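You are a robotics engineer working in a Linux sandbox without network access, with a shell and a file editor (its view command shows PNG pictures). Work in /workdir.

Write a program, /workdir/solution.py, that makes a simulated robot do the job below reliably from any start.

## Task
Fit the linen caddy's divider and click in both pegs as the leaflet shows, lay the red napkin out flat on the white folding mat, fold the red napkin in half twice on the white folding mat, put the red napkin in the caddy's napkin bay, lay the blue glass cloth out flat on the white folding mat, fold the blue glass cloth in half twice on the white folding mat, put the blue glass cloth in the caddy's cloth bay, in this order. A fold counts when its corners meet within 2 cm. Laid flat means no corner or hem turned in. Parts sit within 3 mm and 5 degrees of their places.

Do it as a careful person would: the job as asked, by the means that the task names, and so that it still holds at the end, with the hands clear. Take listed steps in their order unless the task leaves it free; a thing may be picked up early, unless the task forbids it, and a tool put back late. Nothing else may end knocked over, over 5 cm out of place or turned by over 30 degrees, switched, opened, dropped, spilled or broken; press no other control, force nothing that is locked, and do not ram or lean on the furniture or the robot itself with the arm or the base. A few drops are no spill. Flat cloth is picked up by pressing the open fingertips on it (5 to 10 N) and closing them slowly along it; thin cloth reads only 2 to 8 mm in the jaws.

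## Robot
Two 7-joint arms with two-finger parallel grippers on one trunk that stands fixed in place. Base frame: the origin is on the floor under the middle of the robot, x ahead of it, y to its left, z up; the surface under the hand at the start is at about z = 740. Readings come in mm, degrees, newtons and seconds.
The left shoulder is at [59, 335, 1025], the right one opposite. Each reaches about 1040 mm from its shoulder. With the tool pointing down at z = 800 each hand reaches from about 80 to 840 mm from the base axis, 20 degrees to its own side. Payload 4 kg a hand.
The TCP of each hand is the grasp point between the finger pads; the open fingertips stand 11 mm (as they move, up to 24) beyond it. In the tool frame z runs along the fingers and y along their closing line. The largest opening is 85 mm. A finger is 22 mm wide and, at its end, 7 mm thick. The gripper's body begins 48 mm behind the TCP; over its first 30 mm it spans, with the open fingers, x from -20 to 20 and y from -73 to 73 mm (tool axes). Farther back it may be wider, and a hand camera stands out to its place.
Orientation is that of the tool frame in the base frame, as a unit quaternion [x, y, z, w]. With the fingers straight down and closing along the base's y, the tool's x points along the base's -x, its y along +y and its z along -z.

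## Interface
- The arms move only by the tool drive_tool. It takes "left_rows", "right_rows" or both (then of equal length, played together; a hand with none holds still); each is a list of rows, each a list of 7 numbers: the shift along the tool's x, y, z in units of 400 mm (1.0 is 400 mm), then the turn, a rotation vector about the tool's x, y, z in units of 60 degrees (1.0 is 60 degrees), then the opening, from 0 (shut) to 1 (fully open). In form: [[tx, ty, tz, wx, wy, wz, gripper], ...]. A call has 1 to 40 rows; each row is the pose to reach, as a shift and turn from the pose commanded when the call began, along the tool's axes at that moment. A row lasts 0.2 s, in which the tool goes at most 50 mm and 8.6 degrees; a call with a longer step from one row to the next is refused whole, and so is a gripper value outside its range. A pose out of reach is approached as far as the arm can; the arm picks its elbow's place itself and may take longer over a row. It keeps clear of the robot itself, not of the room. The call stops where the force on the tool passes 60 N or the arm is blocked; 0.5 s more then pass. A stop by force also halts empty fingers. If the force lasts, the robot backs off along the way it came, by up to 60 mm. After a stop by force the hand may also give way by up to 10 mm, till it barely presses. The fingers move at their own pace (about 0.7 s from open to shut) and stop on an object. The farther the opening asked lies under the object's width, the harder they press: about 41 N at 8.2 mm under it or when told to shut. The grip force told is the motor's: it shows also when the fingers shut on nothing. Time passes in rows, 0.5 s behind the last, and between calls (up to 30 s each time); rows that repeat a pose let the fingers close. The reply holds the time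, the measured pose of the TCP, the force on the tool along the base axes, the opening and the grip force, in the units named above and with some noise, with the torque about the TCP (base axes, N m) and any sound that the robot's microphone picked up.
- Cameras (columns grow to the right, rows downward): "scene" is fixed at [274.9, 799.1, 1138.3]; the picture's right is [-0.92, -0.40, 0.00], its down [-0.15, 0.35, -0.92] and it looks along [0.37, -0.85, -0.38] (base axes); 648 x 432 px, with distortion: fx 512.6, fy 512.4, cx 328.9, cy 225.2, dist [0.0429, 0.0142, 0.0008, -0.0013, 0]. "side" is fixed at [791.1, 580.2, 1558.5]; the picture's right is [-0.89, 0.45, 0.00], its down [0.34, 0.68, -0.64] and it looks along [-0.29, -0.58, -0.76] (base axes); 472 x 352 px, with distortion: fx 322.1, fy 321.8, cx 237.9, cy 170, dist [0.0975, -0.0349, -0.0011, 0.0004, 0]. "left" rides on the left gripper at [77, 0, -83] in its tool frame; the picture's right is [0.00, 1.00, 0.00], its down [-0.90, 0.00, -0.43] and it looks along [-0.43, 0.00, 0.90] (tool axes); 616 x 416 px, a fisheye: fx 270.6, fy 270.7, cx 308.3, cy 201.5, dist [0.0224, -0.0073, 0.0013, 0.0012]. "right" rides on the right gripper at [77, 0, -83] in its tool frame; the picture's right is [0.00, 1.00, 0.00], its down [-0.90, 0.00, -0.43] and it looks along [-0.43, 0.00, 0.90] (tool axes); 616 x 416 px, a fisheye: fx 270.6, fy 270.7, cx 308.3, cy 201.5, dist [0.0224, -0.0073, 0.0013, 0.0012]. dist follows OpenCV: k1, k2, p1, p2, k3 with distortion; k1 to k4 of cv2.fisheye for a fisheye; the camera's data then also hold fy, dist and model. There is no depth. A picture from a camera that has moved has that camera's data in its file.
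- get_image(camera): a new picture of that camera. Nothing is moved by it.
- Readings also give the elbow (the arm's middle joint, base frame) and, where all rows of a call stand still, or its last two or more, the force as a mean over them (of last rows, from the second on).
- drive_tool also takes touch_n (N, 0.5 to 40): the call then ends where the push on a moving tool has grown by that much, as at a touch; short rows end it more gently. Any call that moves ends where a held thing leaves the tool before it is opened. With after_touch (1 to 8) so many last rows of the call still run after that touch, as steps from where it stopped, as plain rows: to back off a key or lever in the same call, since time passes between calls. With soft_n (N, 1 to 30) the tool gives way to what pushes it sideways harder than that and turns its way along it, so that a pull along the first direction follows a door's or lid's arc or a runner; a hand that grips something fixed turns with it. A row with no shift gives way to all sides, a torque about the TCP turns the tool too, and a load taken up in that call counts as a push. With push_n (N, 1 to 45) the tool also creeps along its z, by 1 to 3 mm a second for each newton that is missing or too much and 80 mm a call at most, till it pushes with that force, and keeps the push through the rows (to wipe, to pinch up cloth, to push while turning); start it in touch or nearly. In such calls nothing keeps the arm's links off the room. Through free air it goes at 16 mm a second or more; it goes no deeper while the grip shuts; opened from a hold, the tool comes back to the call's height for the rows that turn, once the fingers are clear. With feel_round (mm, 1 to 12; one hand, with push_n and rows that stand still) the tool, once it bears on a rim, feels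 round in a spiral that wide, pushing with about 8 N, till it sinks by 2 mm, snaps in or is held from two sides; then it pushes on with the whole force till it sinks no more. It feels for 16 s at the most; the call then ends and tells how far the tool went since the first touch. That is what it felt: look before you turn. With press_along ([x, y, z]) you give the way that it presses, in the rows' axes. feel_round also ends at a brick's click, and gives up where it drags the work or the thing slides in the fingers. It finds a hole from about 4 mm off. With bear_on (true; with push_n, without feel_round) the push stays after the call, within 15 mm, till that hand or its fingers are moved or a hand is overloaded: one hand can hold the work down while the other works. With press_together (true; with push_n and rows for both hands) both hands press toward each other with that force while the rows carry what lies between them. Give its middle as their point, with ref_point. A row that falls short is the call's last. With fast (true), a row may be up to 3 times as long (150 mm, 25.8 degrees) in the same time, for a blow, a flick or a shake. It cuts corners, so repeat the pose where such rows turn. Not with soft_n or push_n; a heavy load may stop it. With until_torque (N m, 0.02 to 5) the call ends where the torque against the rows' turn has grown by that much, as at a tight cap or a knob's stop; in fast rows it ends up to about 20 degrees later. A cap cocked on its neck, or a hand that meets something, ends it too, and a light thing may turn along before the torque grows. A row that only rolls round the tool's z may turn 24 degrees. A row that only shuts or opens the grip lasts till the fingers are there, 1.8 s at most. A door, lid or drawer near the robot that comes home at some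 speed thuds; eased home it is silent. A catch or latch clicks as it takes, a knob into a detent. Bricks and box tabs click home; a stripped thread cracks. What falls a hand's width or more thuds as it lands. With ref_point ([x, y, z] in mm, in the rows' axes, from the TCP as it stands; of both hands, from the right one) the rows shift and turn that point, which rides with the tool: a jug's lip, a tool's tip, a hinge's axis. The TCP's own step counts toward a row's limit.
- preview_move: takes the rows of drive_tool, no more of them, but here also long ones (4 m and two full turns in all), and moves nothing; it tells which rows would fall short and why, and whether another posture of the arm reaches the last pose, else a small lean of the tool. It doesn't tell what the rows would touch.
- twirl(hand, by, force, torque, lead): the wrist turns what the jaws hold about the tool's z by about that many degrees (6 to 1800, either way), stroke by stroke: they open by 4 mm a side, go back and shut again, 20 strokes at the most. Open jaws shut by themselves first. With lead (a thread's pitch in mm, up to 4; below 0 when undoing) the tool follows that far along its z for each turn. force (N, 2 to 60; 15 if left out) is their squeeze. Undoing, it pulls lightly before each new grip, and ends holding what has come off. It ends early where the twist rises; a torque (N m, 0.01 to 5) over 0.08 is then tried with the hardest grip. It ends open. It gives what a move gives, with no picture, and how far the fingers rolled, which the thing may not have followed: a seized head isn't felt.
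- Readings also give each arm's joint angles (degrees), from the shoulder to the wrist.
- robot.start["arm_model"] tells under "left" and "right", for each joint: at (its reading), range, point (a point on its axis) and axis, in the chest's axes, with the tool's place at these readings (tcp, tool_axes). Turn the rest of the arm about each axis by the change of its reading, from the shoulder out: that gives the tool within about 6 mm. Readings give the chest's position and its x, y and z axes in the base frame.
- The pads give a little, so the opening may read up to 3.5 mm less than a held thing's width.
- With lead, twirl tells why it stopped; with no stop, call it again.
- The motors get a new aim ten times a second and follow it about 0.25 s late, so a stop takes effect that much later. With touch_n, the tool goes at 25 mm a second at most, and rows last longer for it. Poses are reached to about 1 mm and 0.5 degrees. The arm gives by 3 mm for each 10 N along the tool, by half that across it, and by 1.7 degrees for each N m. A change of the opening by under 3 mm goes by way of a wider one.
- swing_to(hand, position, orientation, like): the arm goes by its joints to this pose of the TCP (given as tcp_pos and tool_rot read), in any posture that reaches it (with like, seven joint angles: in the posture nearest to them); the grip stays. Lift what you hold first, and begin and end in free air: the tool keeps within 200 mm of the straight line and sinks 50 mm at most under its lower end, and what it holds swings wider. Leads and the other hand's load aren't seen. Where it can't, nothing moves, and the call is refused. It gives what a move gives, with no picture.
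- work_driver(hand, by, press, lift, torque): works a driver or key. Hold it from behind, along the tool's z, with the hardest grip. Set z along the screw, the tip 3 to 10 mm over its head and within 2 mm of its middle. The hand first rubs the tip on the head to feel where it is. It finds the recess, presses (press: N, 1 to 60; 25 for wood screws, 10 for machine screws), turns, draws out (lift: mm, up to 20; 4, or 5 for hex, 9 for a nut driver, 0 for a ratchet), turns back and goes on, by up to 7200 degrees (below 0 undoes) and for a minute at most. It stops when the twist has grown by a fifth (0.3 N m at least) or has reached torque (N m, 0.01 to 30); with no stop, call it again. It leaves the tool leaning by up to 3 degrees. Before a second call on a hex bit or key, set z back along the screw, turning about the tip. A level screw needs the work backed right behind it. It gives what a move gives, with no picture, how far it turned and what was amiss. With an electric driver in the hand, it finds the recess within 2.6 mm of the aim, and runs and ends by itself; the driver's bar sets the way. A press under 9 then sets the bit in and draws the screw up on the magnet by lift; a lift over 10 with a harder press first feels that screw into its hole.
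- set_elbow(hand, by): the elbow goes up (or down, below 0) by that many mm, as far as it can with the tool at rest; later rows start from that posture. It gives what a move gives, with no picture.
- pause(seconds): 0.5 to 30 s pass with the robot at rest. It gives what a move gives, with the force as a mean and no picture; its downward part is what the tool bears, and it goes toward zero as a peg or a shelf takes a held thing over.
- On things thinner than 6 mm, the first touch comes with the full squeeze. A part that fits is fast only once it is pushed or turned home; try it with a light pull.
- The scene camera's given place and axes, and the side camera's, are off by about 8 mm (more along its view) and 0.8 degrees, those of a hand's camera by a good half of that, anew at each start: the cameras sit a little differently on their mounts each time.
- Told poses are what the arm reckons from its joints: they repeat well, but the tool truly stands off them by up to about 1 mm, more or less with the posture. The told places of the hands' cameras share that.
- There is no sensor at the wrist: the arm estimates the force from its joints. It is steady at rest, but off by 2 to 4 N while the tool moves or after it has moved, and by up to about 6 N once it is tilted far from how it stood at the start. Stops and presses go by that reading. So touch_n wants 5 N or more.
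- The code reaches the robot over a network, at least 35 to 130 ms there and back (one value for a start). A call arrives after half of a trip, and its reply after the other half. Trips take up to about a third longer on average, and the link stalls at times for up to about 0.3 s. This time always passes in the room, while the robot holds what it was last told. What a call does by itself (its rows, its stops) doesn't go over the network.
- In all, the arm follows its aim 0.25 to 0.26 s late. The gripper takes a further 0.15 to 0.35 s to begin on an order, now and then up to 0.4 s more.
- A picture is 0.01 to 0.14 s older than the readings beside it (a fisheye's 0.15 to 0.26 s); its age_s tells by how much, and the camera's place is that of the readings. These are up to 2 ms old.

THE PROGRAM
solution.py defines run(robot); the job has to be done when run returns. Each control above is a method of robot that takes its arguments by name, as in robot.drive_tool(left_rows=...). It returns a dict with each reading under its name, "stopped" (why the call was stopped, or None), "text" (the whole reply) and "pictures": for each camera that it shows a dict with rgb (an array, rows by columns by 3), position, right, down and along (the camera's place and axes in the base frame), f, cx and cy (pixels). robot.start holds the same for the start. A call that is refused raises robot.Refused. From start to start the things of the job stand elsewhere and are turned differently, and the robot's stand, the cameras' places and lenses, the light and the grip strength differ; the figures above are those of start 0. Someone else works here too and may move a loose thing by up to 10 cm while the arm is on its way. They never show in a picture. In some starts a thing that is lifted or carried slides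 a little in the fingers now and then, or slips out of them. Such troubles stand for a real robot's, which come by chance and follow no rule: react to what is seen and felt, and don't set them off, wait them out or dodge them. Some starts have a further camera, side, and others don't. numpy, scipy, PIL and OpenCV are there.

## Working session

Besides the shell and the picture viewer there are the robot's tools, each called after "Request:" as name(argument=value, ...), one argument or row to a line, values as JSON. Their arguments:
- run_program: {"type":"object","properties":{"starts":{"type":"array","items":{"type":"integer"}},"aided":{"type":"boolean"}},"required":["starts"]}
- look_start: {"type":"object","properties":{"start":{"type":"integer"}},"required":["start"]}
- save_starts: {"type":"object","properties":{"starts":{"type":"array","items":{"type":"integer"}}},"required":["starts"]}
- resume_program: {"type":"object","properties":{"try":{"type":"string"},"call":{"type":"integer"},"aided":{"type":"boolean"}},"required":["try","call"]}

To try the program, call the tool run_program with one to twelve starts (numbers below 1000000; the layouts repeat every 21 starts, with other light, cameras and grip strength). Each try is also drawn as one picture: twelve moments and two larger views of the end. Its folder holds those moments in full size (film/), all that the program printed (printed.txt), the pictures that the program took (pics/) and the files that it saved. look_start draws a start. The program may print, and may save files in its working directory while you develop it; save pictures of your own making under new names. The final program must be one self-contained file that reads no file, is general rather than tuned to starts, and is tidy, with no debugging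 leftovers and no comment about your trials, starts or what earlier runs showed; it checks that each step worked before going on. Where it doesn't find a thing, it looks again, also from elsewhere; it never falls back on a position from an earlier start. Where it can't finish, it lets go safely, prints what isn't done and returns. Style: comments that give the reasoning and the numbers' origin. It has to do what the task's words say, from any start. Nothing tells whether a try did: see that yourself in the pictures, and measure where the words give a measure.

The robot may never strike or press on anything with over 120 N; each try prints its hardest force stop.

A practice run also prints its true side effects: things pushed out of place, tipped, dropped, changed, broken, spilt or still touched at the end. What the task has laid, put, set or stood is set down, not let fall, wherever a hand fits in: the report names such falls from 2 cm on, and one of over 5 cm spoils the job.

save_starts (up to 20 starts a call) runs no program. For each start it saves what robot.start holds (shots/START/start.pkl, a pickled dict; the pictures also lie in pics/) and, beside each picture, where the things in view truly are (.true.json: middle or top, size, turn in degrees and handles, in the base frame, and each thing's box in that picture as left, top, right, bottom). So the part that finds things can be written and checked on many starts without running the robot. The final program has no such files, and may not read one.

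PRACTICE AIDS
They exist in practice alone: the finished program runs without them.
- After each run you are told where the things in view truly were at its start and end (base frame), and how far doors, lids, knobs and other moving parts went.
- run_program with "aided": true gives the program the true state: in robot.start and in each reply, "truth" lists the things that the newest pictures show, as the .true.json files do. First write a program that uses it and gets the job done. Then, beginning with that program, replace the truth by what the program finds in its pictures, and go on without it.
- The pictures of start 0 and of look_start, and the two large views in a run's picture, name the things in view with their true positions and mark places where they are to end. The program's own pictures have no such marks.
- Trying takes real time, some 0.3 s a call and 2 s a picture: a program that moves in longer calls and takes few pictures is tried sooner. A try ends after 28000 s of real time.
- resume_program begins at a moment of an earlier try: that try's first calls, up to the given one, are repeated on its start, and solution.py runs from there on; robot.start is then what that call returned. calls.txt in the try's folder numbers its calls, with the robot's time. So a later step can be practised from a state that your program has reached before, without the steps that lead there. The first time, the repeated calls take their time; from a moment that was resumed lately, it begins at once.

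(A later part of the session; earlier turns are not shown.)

```bash
cd /workdir; cat src/75_hands.py src/80_cloth.py
```

```text
# ---------------------------------------------------------------- handling cloth

# A point of a hand's course. `tips` are places for the fingertips' lowest point, all with the same
# tool axes. The fingers close along `way`. `pitch` puts the wrist ahead along the way and `roll` to
# the left of it; each degree that reach takes from the pitch costs `firm`.
Station = collections.namedtuple('Station', 'tips way pitch firm opening roll care', defaults=(0, 0, 0))
# A pinch: the outer finger lands `outside` an edge and the inner one `width` mm farther `inward`.
# Of that width the outer finger covers `sweep`. It is lower by `drop`, which lets it scrape the mat.
# A leaning fingertip scrapes with one corner only, so each square degree of lean costs `care`.
Grip = collections.namedtuple('Grip', 'edge inward width outside sweep drop care')

LAYER = 1.2  # the thickness of cloth under a fingertip
WIPE = 38.0
LEANS = np.arange(-44, 45, 4.0)


def edge_grip(bench, edge, inward, width, outside=6, drop=2.2):
    """A pinch on the cloth's edge. The wider it is, the better it holds and the more it kinks the cloth.

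    The inner finger holds the cloth still and the outer one sweeps, but only as far as the mat's
    edge if it lands beside the mat: it would catch on that step."""
    steps = np.arange(0, width + 1, 2.0)
    ends = edge + (steps[:, None, None] - outside) * inward + np.outer(np.arange(-11, 12, 2), np.cross(UP, inward))
    inside = (MAT_HALF - np.abs((ends - bench.mat) @ bench.mat_axes)[..., :2]).min(2).max(1)
    catches = inside[0] < 2 and inside.max() > -2
    return Grip(edge, inward, width, outside, steps[np.argmax(inside > -4)] if catches else width, drop,
                np.interp(width, (44, 52), (0.15, 0.03)))


def anchor(grip):
    """Where the fingers meet."""
    return grip.edge + (grip.sweep - grip.outside) * grip.inward


def pinch_station(bench, grip):
    outer, inner = (grip.edge + (along - grip.outside) * grip.inward for along in (0, grip.width))
    drop = grip.drop + bench.floor(inner) - bench.floor(outer)
    return Station([at((outer + inner) / 2, bench.floor(outer))], grip.inward, -np.degrees(drop / grip.width), 4, grip.width, 0, grip.care)


def release_station(tips, way, pitch=15, wipe=WIPE):
    """Pinched cloth stands upright in the jaws; pitched ahead, it falls forward when they open."""
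    return Station([tips, tips + wipe * way], way, pitch, 0.6, 16)


def hand_options(bench, hand, course, facing, liked):
    """For each lean about the closing line that the hand may grip with: its cost and the poses along a course.

    `liked` is the lean of a grip that is already made."""
    arm, every = bench.bot.arm[hand], np.arange(len(LEANS))
    gripping = LEANS if liked is None else np.full(len(LEANS), liked)
    total, chosen, wound = (0.4 * np.abs(gripping) + course[0].care * gripping ** 2) * (liked is None), [], None
    for tips, way, pitch, firm, opening, roll, _ in course:
        # Only in free air may the hand roll otherwise than wished.
        changes, rolls = grid(np.arange(-60, 61, 5) if firm < 1 else [0],
                              roll + np.arange(-45, 46, 15) if firm < 0.3 else [roll]).T
        axes = turn(np.cross(UP, way), pitch + changes) @ tool(bearing(way) + 90 * facing, LEANS[:, None] - facing * rolls)
        offsets = -TIP * axes[..., 2] + (np.abs(axes[..., 2, :2]) @ [11, opening / 2 + 4])[..., None] * UP
        cost = firm * np.abs(changes) + 0.12 * np.abs(rolls - roll)
        for point in tips:
            cost = cost + np.interp(arm.slack(point + offsets, axes), (-300, 6, 60), (900, 1, 0))
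            obstacles = bench.obstacles_near(point) if point[2] < CADDY_FLOOR + 70 else []
            if obstacles:
                cost = cost + np.interp(clearance(point + offsets, axes, opening, obstacles), (-40, 3, 8), (1500, 40, 0))
        # A change of lean twists the cloth in the jaws, and the last joint can't pass from one of its ends to the other.
        twist = np.abs(LEANS - gripping[:, None])[..., None]
        cost = cost + (1e3 * twist if firm >= 1 else firm * (0.2 * twist + 0.012 * twist ** 2))
        last_joint = arm.wrist(tips[0] + offsets, axes)[3]
        cost = cost + np.interp(np.abs(last_joint), (110, 135, 160), (0, 2, 15))
        if wound is not None:
            cost = cost + np.maximum(np.abs(last_joint - wound[:, None, None]) - 100, 0)
        if not chosen and liked is not None:
            cost = cost + 1e3 * (every[:, None] != every)[..., None]
        best = np.unravel_index(cost.reshape(len(LEANS), -1).argmin(1), last_joint.shape)
        total, wound = total + cost[(every, *best)], last_joint[best]
        chosen.append([(tips[0] + offset, rot, None) for offset, rot in zip(offsets[best], axes[best])])
    return list(zip(total, zip(*chosen)))


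def plan(bench, courses, facings=None, leans=None, room=28):
    """The cheapest poses along one or two hands' courses that keep the arms apart, and their cost.

    Two courses end together. A facing is 1 for the camera left of the way and -1 for right."""
    options = [sorted((option for facing in ((1, -1) if facings is None else facings[hand])
                       for option in hand_options(bench, hand, course, facing, leans[hand] if leans else None)),
                      key=lambda option: option[0])[:20] for hand, course in courses.items()]
    opening = min(max(course[0].opening for course in courses.values()), 36)
    for choice in sorted(itertools.product(*options), key=lambda choice: sum(cost for cost, _ in choice)):
        poses = {hand: list(option[1]) for hand, option in zip(courses, choice)}
        if len(poses) == 1 or all(bench.bot.gap(*pair, opening) > room for pair in zip(poses['left'][::-1], poses['right'][::-1])):
            return sum(cost for cost, _ in choice), poses
    return np.inf, None


def lean_of(axes):
    return np.degrees(np.arcsin(axes[2, 0]))


def facing_of(axes, way):
    return 1 if np.cross(way, axes[:, 0])[2] > 0 else -1


def facing_away(grips):
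    """Facings that keep two hands' cameras on their outer sides."""
    middle = np.mean([anchor(grip) for grip in grips.values()], 0)
    return {h: (1 if np.cross(grip.inward, anchor(grip) - middle)[2] > 0 else -1,) for h, grip in grips.items()}


def hover(bench, grips, poses):
    """Go above the first poses of the courses, and tell whether the robot finds all of them in reach."""
    bot = bench.bot
    for hand in set(HANDS) - set(grips):
        bench.alone(HANDS[hand == 'left'])
    # Hands that work side by side turn into their poses farther apart.
    middle = np.mean([poses[h][0][0] for h in grips], 0)
    aside = {h: unit(poses[h][0][0] - middle) * max(110 - length(poses[h][0][0] - middle), 0) for h in grips}
    above = {h: poses[h][0][0] + aside[h] + 70 * UP for h in grips}
    try:
        bot.travel({h: (above[h], bot.arm[h].eased([above[h]], poses[h][0][1]), grip.width) for h, grip in grips.items()})
        bot.go({h: [(poses[h][0][0] + 48 * UP, poses[h][0][1], None)] for h in grips}, step=30, rest=1)
    except Unreached:
        return False
    bot.raise_elbows(grips)
    joints(bench, 'hover')  #DEV
    return bot.reaches(poses)


def first_in_reach(bench, options, dearest=150):
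    """Hover for the cheapest of (cost, grips, poses, ...) that the robot can carry out, and return it."""
    for option in sorted(options, key=lambda option: option[0])[:4]:
        if option[0] < dearest and hover(bench, *option[1:3]):
            return option
    raise Setback('the arms would not reach')


def pinch(bench, grips, poses, press=12):
    """Press the open fingertips down and close them slowly, then lift a little to see that they hold.

    Returns by how much each hand's grip lies farther from the edge than was planned."""
    bot, deeper = bench.bot, {}
    for attempt in range(3):
        # A miss has pushed the edge in, under the inner finger. So the next try is wider on that side, and more level.
        widths = {h: grip.width + 9 * attempt for h, grip in grips.items()}
        sweeps = {h: (2 * grip.sweep / grip.width - 1) * grip.inward for h, grip in grips.items()}
        starts = {h: (poses[h][0][0] + 3.6 * attempt * sweeps[h] - (TIP - finger_reach(widths[h])) * UP,
                      turn(np.cross(UP, grip.inward), 0.3 * attempt * np.degrees(grip.drop / grip.width)) @ poses[h][0][1], widths[h])
                  for h, grip in grips.items()}
        room = min(clearance(*starts[h], bench.obstacles_near(anchor(grip))) for h, grip in grips.items())
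        if attempt and room < 2:
            break
        deeper.update({h: 8 * attempt * grip.sweep / grip.width for h, grip in grips.items()})
        if bot.go({h: [(place + rise * UP, axes, width) for rise in (22, 22, 22, 4)[0 if attempt else 2:]]
                   for h, (place, axes, width) in starts.items()}, step=30, rest=1, **{'touch_n': 12} if room < 12 else {})['stopped']:
            if any(bot.place(h)[2] > starts[h][0][2] + 12 for h in grips):
                raise Setback('a hand has met something on its way down')
        first = dict(widths)  #DEV
        for _ in range(3):
            # The push takes a second to build up. A row that only shuts would last till the fingers are there, hence
            # the 0.3 mm to and fro.
            widths = {h: bot.opening(h) for h in grips}
            shares = np.r_[0, 0, 0, 0, np.linspace(0, 1, 3 + int(max(widths.values()) / 5)), 1]
            if not bot.drive({h: [(bot.place(h) + 0.42 * widths[h] * share * sweeps[h] + 0.3 * (k % 2) * grip.inward,
                                   bot.axes(h), widths[h] * (1 - share)) for k, share in enumerate(shares)]
                              for h, grip in grips.items()}, push_n=press)['stopped']:
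                break
        # The first 4 mm only take the push off, which lets the jaws finish closing.
        bot.drive({h: [(bot.place(h) + rise * UP, bot.axes(h), 0) for rise in (4, 4.3, 4)] for h in grips})
        if any(bot.opening(h) > 16 for h in grips):
            bot.go({h: [(None, None, widths[h]), (bot.place(h) + 60 * UP, None, None)] for h in grips})
            raise Setback('the fingers caught on something hard')
        bot.drive({h: [(bot.place(h) + rise * UP + rise / 2 * sweeps[h], bot.axes(h), 0) for rise in (8, 15, 15)] for h in grips})
        print('  pinched', [(h[0], 'W%d' % first[h], 'lean%d' % lean_of(bot.axes(h)), bot.opening(h)) for h in grips], in_jaws(bench, grips))  #DEV
        grips = {h: grip for h, grip in grips.items() if not bot.holding(h, 1.15)}
        if not grips:
            return deeper
    raise Setback('the fingers missed the cloth')


def room_ahead(bench, place, axes, opening, way, wanted):
    """How much of a wanted way a hand can go before it comes within 3 mm of the caddy or the holder."""
    steps = np.arange(0, wanted + 1, 2.0)
    blocked = clearance(place + steps[:, None] * way, axes, opening, bench.obstacles()) < 3
    return steps[max(blocked.argmax() - 1, 0)] if blocked.any() else wanted


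def release(bench, ways, wipe=WIPE):
    """Open while moving on, so that the rear finger stays behind the cloth and then strokes it down."""
    bot = bench.bot
    starts = {h: bot.place(h) for h in ways}
    room = {h: room_ahead(bench, starts[h], bot.axes(h), 16, way, wipe) for h, way in ways.items()}
    bot.drive({h: [(starts[h] + min(ahead, room[h]) * way, bot.axes(h), 16) for ahead in (0, 1, 3, 5, 6, 6)] for h, way in ways.items()})
    bot.go({h: [(starts[h] + room[h] * way + rise * UP, None, None) for rise in (0, 30)] for h, way in ways.items()}, step=12)


def smoothing_station(bench, pin, outward, layers):
    """The sweeping finger is pitched up enough to pass over the layers without dragging them."""
    return Station([at(pin + along * outward, bench.floor(pin) + 0.3 + LAYER * layers) for along in (4, 35)],
                   outward, P.get('sweep_pitch', -0.8 - 0.4 * layers), 4, 70, 0, 0.03)


def smooth(bench, pins, layers=1):
    """Hold the cloth down with one finger and sweep the other one outward over it, by opening the jaws.

    That turns down what stands up, opens what is turned in on top and draws out ridges, all without
    shifting the cloth. `pins` lists (where the holding finger goes, the way outward); two hands
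    work at a time where they can."""
    bot, pins = bench.bot, list(pins)

    def pose(hand, opening, rise):
        station, axes = stations[hand], poses[hand][0][1]
        across = axes[:, 1] * np.sign(axes[:, 1] @ station.way)
        return (station.tips[0] + (opening / 2 - 4) * across - finger_reach(opening) * axes[:, 2]
                + (11 * abs(axes[2, 0]) + rise) * UP, axes)

    while pins:
        options = []
        for shares in [{h: 0} for h in HANDS] + [dict(zip(HANDS, pair)) for k in range(1, len(pins)) for pair in ((0, k), (k, 0))]:
            if len(shares) == 1 or (pins[shares['left']][0] - pins[shares['right']][0])[1] > 120:
                stations = {h: smoothing_station(bench, *pins[k], layers) for h, k in shares.items()}
                cost, poses = plan(bench, {h: [station] for h, station in stations.items()})
                options.append((cost - 12 * len(shares), shares, stations, poses))
        cost, shares, stations, poses = min(options, key=lambda option: option[0])
        pins = [pin for k, pin in enumerate(pins) if k not in shares.values()]
        if cost > 60:
            print('  smooth skipped', round(cost))  #DEV
            continue
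        bot.travel({h: (*pose(h, 8, 30), 8) if h in shares else bot.parked(h) for h in HANDS}, level=830)
        bot.go({h: [(*pose(h, 8, 4), 8)] for h in shares}, step=25, rest=1)
        # The fingers begin a row later than the arm, so they are told a row earlier.
        openings = np.r_[8, 8, 8, np.linspace(8, 70, 13), 70, 70]
        bot.drive({h: [(*pose(h, before, 4 - 0.3 * (k % 2)), opening) for k, (before, opening) in enumerate(zip(openings, openings[1:]))]
                   for h in shares}, push_n=P['ironF'])
        print('  smoothed', round(cost), [(h[0], 'lean%d' % lean_of(bot.axes(h)), 'z%.1f' % (bot.place(h) - pose(h, 70, 0)[0])[2], bot.opening(h), bot.force(h).round().tolist()) for h in shares], bot.state['stopped'] or '')  #DEV
        bot.go({h: [(bot.place(h) + 30 * UP, None, None)] for h in shares}, step=25)


def drag(bench, hand):
    """Let the cloth hang from one hand and lay it out toward the right, so that a corner trails on the mat."""
    bot = bench.bot
    start, end = bench.on_mat(10, 135), bench.on_mat(P['drag_x'], -215)
    way = unit(end - start)
    # The longest hang is the diagonal, 420 mm.
    course = [Station([start + (end - start) * share + rise * UP], way, 10, 0.1)
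              for share, rise in ((0, 420), (0.05, 330), (0.45, 150), (0.86, 45))]
    poses = plan(bench, {hand: course + [release_station(end + 6 * UP, way, 25)]}, leans={hand: 0})[1][hand]
    bot.travel({hand: poses[0]}, rest=2, level=1020)
    bot.raise_elbows([hand])
< truncated lines 250-321 >
...ips['left'].edge - grips['right'].edge
    return sum(np.cross(grip.inward, line)[2] for grip in grips.values()) > 0


def pair_plans(bench, grips):
    """The ways to share two grips between the hands, as (cost, grips, poses)."""
    for one, other in (grips, grips[::-1]):
        line, taken = one.edge - other.edge, {'left': one, 'right': other}
        # The arms don't cross: the left hand is the left one, or at the cloth's left side the far one.
        if unit(line) @ bench.mat_axes[:, 1] > (-0.4 if unit(line) @ bench.mat_axes[:, 0] > 0 else 0.35):
            cost, poses = plan(bench, {h: lifting_course(bench, taken, h) + laying_course(
                bench, h, min(length(line) + 10, 285), 280, 135, 0, False) for h in HANDS})
            yield cost, taken, poses


def stretch(bench, longest):
    """Move the hands apart until the cloth between them is taut, and return their span.

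    Past the `longest` span they hold no hem, and they go back to one that is easy to lay down."""
    bot, across, zero = bench.bot, bench.mat_axes[:, 1], None
    while True:
        span = length(bot.tips('left') - bot.tips('right')) + 10
        bot.go({h: [(bot.place(h) + SIDE[h] * 5 * across, None, None)] for h in HANDS})
        pull = (bot.force('right') - bot.force('left')) @ across / 2
        # The force reading shifts by a few newtons whenever the arms start to move, so the first step sets its zero.
        zero = pull if zero is None else zero
        print(' %.0f:%.1f(%.1f %.1f)' % (span, pull - zero, bot.opening('left'), bot.opening('right')), end='')  #DEV
        if span > longest or not all(bot.holding(h) for h in HANDS):
            print(in_jaws(bench, HANDS)); snap(bench, 'stretch', ('scene',))  #DEV
            bot.go({h: [(bot.place(h) - SIDE[h] * max(span / 2 - 95, 0) * across, None, None)] for h in HANDS})
            if span > longest:
                return 190
            raise Setback('the cloth slid from the fingers')
        if pull - zero > 3:
            return span - 1.2 * (pull - zero) - 2


def spread(bench, grips, poses, size, odds):
    """Lift the cloth by two pinches, pull it taut between them and lay it out on the mat."""
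    bot, x = bench.bot, bench.mat_axes[:, 0]
    pinch(bench, grips, poses)
    # A clean tip reads 2.4 mm at the most and takes 6 mm from the span; a kinked one takes more.
    held = sum(np.interp(bot.opening(h), (2.2, 3), (6, 16)) for h in HANDS)
    odds = {h: odds[h] if bot.opening(h) < 4.5 else min(odds[h], 0.5) for h in HANDS}
    bot.go({h: poses[h][1:6] for h in HANDS}, step=45, rest=1)
    bot.raise_elbows(HANDS)
    span = stretch(bench, size.max() + 50)
    cloth_probe(bench, 'hanging span %.0f' % span)  #DEV
    misses = np.abs(span + held - size)
    # The cloth is laid toward the mat's right edge, which leaves the fingers room beside the caddy.
    if misses.min() < 28:
        hang = size[1 - misses.argmin()] - held / 2
        ahead, aside = (hang - held / 2) / 2, (span + held) / 2 - 160
    else:
        # The hem below the likelier corner comes to lie near the mat's middle.
        hang, ahead, aside = size.max(), 130, min((odds['right'] - odds['left']) * span / 3, 115 - span / 2)
    for beyond, splay in itertools.product((True, False)[int(misses.min() >= 28):], (45, 0)):
        courses = {h: laying_course(bench, h, span, hang, ahead, aside, beyond, splay) for h in HANDS}
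        cost, poses = plan(bench, courses, {h: (facing_of(bot.axes(h), x),) for h in HANDS}, {h: 0 for h in HANDS})
        print('  lay: held %.0f' % held, misses, 'beyond', beyond, 'cost %.0f' % cost, 'flip', turns_over(grips))  #DEV
        if cost < 300 and bot.reaches(poses):
            break
    else:
        raise Setback('the arms would not reach')
    bot.go({h: poses[h][:1 + beyond] for h in HANDS}, step=35, rest=3)
    bot.go({h: poses[h][1 + beyond:] for h in HANDS}, step=30)
    heads = [(bot.tips(h), 0.95 if misses.min() < 12 else odds[h]) for h in HANDS]
    cloth_probe(bench, 'down ' + in_jaws(bench, HANDS))  #DEV
    release(bench, {h: course[-1].way for h, course in courses.items()}, wipe=10)
    return heads, x


def corner_odds(outline, trail):
    """The outline's vertices with the chance that each is a corner of the cloth.

    A crease meets a hem at 90 degrees or more, so a sharper vertex is a corner unless a pinch made
    it. What trails last behind the hands hung lowest, and that is always a corner."""
    vertices, odds = outline.vertices(), []
    for vertex in vertices:
        chance = np.interp(vertex.angle, (95, 115, 150), (0.8, 0.3, 0.05))
        if trail is not None:
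            heads, way = trail
            if vertex.point @ way < (outline.rim @ way).min() + 12:
                chance = max(chance, np.interp(vertex.angle, (110, 150), (0.95, 0.5)))
            for head, was in heads:
                if length((vertex.point - head)[:2]) < 45:
                    chance = was * np.interp(vertex.angle, (115, 150), (1, 0.5))
        odds.append(chance)
    return vertices, odds


def promising_pairs(outline, size, trail):
    """Pairs of vertices for the two hands, as (promise, vertices, their odds of being corners)."""
    pairs = []
    for (a, p), (b, q) in itertools.combinations(zip(*corner_odds(outline, trail)), 2):
        apart = length(a.point - b.point)
        if apart < 105:
            continue
        match = np.interp(min(np.abs(apart + 4 - size)), (14, 35), (1, 0))
        straight = min(outline.waviness(a.index, b.index), outline.waviness(b.index, a.index)) < 16
        # Two neighbouring corners end the search. A corner and a point of its hem bring a neighbour to light.
        neighbours = 0 if apart > size.max() + 20 else 0.35 + 0.4 * match + 0.25 * match * straight
        ending = max(p * q, 0.5 * match * max(p, q)) * neighbours
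        opening = max(p, q) * (0.2 + 0.2 * straight + 0.1 * min(apart / 200, 1)) * (apart < size.max() + 20)
        # Taking the same two points again would change little.
        again = trail is not None and all(any(length((v.point - head)[:2]) < 50 for head, _ in trail[0]) for v in (a, b))
        pairs.append(((ending + (1 - ending) * opening) * (0.25 if again else 1), (a, b), (p, q)))
    return pairs


def vertex_grip(bench, vertex, chance, veer):
    """A fold springs out of the narrow pinch that suits a corner."""
    width = np.interp(chance, (0.5, 0.8, 0.9), (52, 42, P['tipW']))
    return edge_grip(bench, vertex.point, turn(UP, veer) @ vertex.inward, width, 9, width * np.radians(3))


def drag_by_an_edge(bench, outline, trail, missed):
    """Drag the cloth over the mat by its likeliest corner."""
    options = []
    # Where no finger gets round an edge, as in a bay, both come down on the cloth.
    for vertex, chance in [*zip(*corner_odds(outline, trail)), (Vertex(0, outline.middle - 15 * bench.caddy.x, bench.caddy.x, 180), -1)]:
        for hand, veer in itertools.product(HANDS, (0, -30, 30)):
            grip = vertex_grip(bench, vertex, chance, veer)
            cost, poses = plan(bench, {hand: [pinch_station(bench, grip)]})
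            cost += 0.1 * abs(veer) + 25 * (hand == 'left') + 40 * (1 - chance)
            options.append((cost + 30 * sum(length(vertex.point - point) < 25 for point in missed), {hand: grip}, poses, chance))
    _, grips, poses, chance = first_in_reach(bench, options)
    mark(bench, 'drag', list(grips.values()), [chance])  #DEV
    missed += [grip.edge for grip in grips.values()]
    pinch(bench, grips, poses)
    head, way = drag(bench, *grips)
    return [(head, max(chance, 0))], way


def sides(outline, corners):
    """Like promising_pairs(), for a cloth that lies nearly flat."""
    vertices = []
    for corner in corners:
        inward = unit(corners.mean(0) - corner)
        near = outline.rim[length(np.cross(outline.rim - corner, inward)) < 11]
        vertices.append(Vertex(0, corner + ((near - corner) @ inward).min() * inward, inward, 90))
    # A flat tip is thin and slides out of the narrowest pinch, so it is rated a little below certain.
    return [(0.9, (vertices[k - 1], vertices[k]), (0.85, 0.85)) for k in range(4)]


def spread_once(bench, outline, size, pairs, trail, missed):
    """The most promising move that the arms can make. Returns where the hands let go, and their way.

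    `missed` lists the points that were gripped since the cloth last changed its shape."""
    best = -np.inf, None
    pairs = [(promise * 0.5 ** sum(length(v.point - point) < 25 for v in pair for point in missed), pair, odds)
             for promise, pair, odds in pairs if length((outline.middle - bench.mat)[:2]) < 200]
    for promise, pair, odds in sorted(pairs, key=lambda pair: -pair[0])[:6]:
        for veers in [(0, 0)] + list(itertools.product((25, -25), repeat=2)):
            if promise - 0.1 * any(veers) <= max(best[0], 0.12):
                break
            grips = [vertex_grip(bench, *choice) for choice in zip(pair, odds, veers)]
            for cost, taken, poses in pair_plans(bench, grips):
                # A pinch turns a tip under. Only if the cloth is turned over does it come to the top, to be smoothed out.
                merit = promise * (1 if turns_over(taken) else 1 - 0.4 * promise ** 2) - 0.1 * any(veers) - max(cost - 45, 0) / 200
                if cost < 130 and merit > best[0]:
                    best = merit, (taken, poses, size, dict(zip(HANDS, odds if taken['left'] is grips[0] else odds[::-1])))
                    best_cost = cost  #DEV
    if best[1] is None:
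        return drag_by_an_edge(bench, outline, trail, missed)
    mark(bench, 'pair %.2f cost %.0f' % (best[0], best_cost), list(best[1][0].values()), list(best[1][3].values()))  #DEV
    missed += [grip.edge for grip in best[1][0].values()]
    # How the cloth is laid down is settled once it hangs.
    if not hover(bench, best[1][0], {h: poses[:6] for h, poses in best[1][1].items()}):
        raise Setback('the arms would not reach')
    return spread(bench, *best[1])


def flatness(outline, size):
    """None unless the cloth lies open; else its corners, how far short of each it ends, and whether its hems lie well."""
    if outline.area < 0.85 * size.prod():
        return None
    corners, gaps = outline.corners()
    ends = [outline.nearest(corner) for corner in corners]
    waves = max(outline.waviness(ends[k - 1], ends[k]) for k in range(4))
    sides = length(corners - np.roll(corners, 1, 0))
    short = min((np.tile(wanted, 2) - sides for wanted in (size, size[::-1])), key=lambda short: np.abs(short).sum()).max()
    print('  flat? gaps', gaps, 'waves %.0f short %.0f area %.2f' % (waves, short, outline.area / size.prod()))  #DEV
    if gaps.max() > 45 or waves > 35 or short > 45:
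        return None
    # A hem that is turned in takes 20 mm or more from the outline, and a blunt corner some of that too.
    return corners, gaps, max(waves - 4, short) < 16 + max(gaps.max() - 10, 0) and outline.area > 0.955 * size.prod()


def square_up(bench, colour, corners):
    """The two nudges that do most to draw a flat cloth into a rectangle on the mat; none if it is one."""
    local = ((corners - bench.mat) @ bench.mat_axes)[:, :2]
    quarters = np.sign(local - local.mean(0))
    half = min((TAUT_SIDES[colour][::order] / 2 for order in (1, -1)), key=lambda half: np.abs(local - local.mean(0) - quarters * half).sum())
    # Around the cloth, 17 mm of mat are wanted for the outer finger of a pinch.
    play = np.maximum(MAT_HALF - half - 17, 0) + 2
    shifts = np.c_[np.clip(local.mean(0), -play, play) + quarters * half - local, np.zeros(4)] @ bench.mat_axes.T
    print('  square_up', shifts[:, :2].round().astype(int).tolist())  #DEV
    if length(shifts).max() < 9:
        return []
    # Limp cloth follows a pull, whereas a push only wrinkles it.
    outward = unit(corners - corners.mean(0))
    need = 0.5 * length(shifts) + (shifts * outward).sum(1)
    return [(at(corners[k] - 45 * outward[k], MAT_TOP), shifts[k]) for k in np.argsort(-need)[:2]]


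def lay_flat(bench, colour, around):
    """Returns the flat cloth's outline."""
    size, trail, missed, smoothed, squared, last, bluntest = CLOTH_SIDES[colour], None, [], 0, 0, None, 11
    for _ in range(40):
        outline = see_cloth(bench, colour, around)
        if last is not None and np.percentile(length(outline.rim[::5, None] - last.rim).min(1), 90) > 22:
            missed = []
        around, last = outline.middle, outline
        corners, gaps, even = flatness(outline, size) or (None, None, False)
        defects(bench, corners, gaps)  #DEV
        if corners is None and bench.bot.state['time_s'] > PATIENCE:
            break
        try:
            if corners is not None:
                # A tip that is turned in falls 12 mm or more short of its corner, one that stands up about 9.
                blunt = gaps > (-1, bluntest - 3, bluntest)[min(smoothed, 2)]
                pulls = square_up(bench, colour, corners)
                # Beside the caddy, a finger needs room to get round the corner.
                local = ((corners - bench.mat) @ bench.mat_axes)[:, :2]
                on_mat = np.all(np.abs(local) < MAT_HALF + 3) and local[:, 1].max() < MAT_HALF[1] - 8
                if smoothed and even and gaps.max() < 11:
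                    # Sliding it into place rounds a corner off without turning it in.
                    bluntest = max(bluntest, 14)
                if blunt.any() and smoothed < 3 and (on_mat or squared >= 3):
                    outward = unit(corners - corners.mean(0))
                    smooth(bench, [(corners[k] - max(62, 2 * gaps[k] + 10) * outward[k], outward[k]) for k in np.flatnonzero(blunt)])
                    smoothed += 1
                    continue
                # A cloth that covers too little has a hem or a pleat turned in, which no nudge draws out.
                curable = (smoothed < 3 or not blunt.any()) and outline.area > 0.93 * size.prod()
                if pulls and (squared < 3 and curable or squared < 5 and not on_mat):
                    nudge(bench, pulls, bench.mat_axes[:, 0], 8.5)
                    squared += 1
                    continue
                if even and on_mat and gaps.max() < bluntest:
                    return outline
                bluntest += 2
            if bench.bot.state['time_s'] > PATIENCE + 60: break  #DEV
            pairs = promising_pairs(outline, size, trail) if corners is None else sides(outline, corners)
            trail = spread_once(bench, outline, size, pairs, trail, missed)
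            around, smoothed, squared = bench.mat, 0, 0
        except Setback as trouble:
            print('Laying out the %s cloth: %s.' % (colour, trouble))
            if any(bench.bot.tips(h)[2] > CADDY_RIM + 30 and bench.bot.asked[h] == 0 for h in HANDS):
                trail, around = None, bench.mat
            smoothed, squared = smoothed + 1, squared + 1
            put_down(bench)
    raise Setback("the %s cloth won't lie flat" % colour)
```

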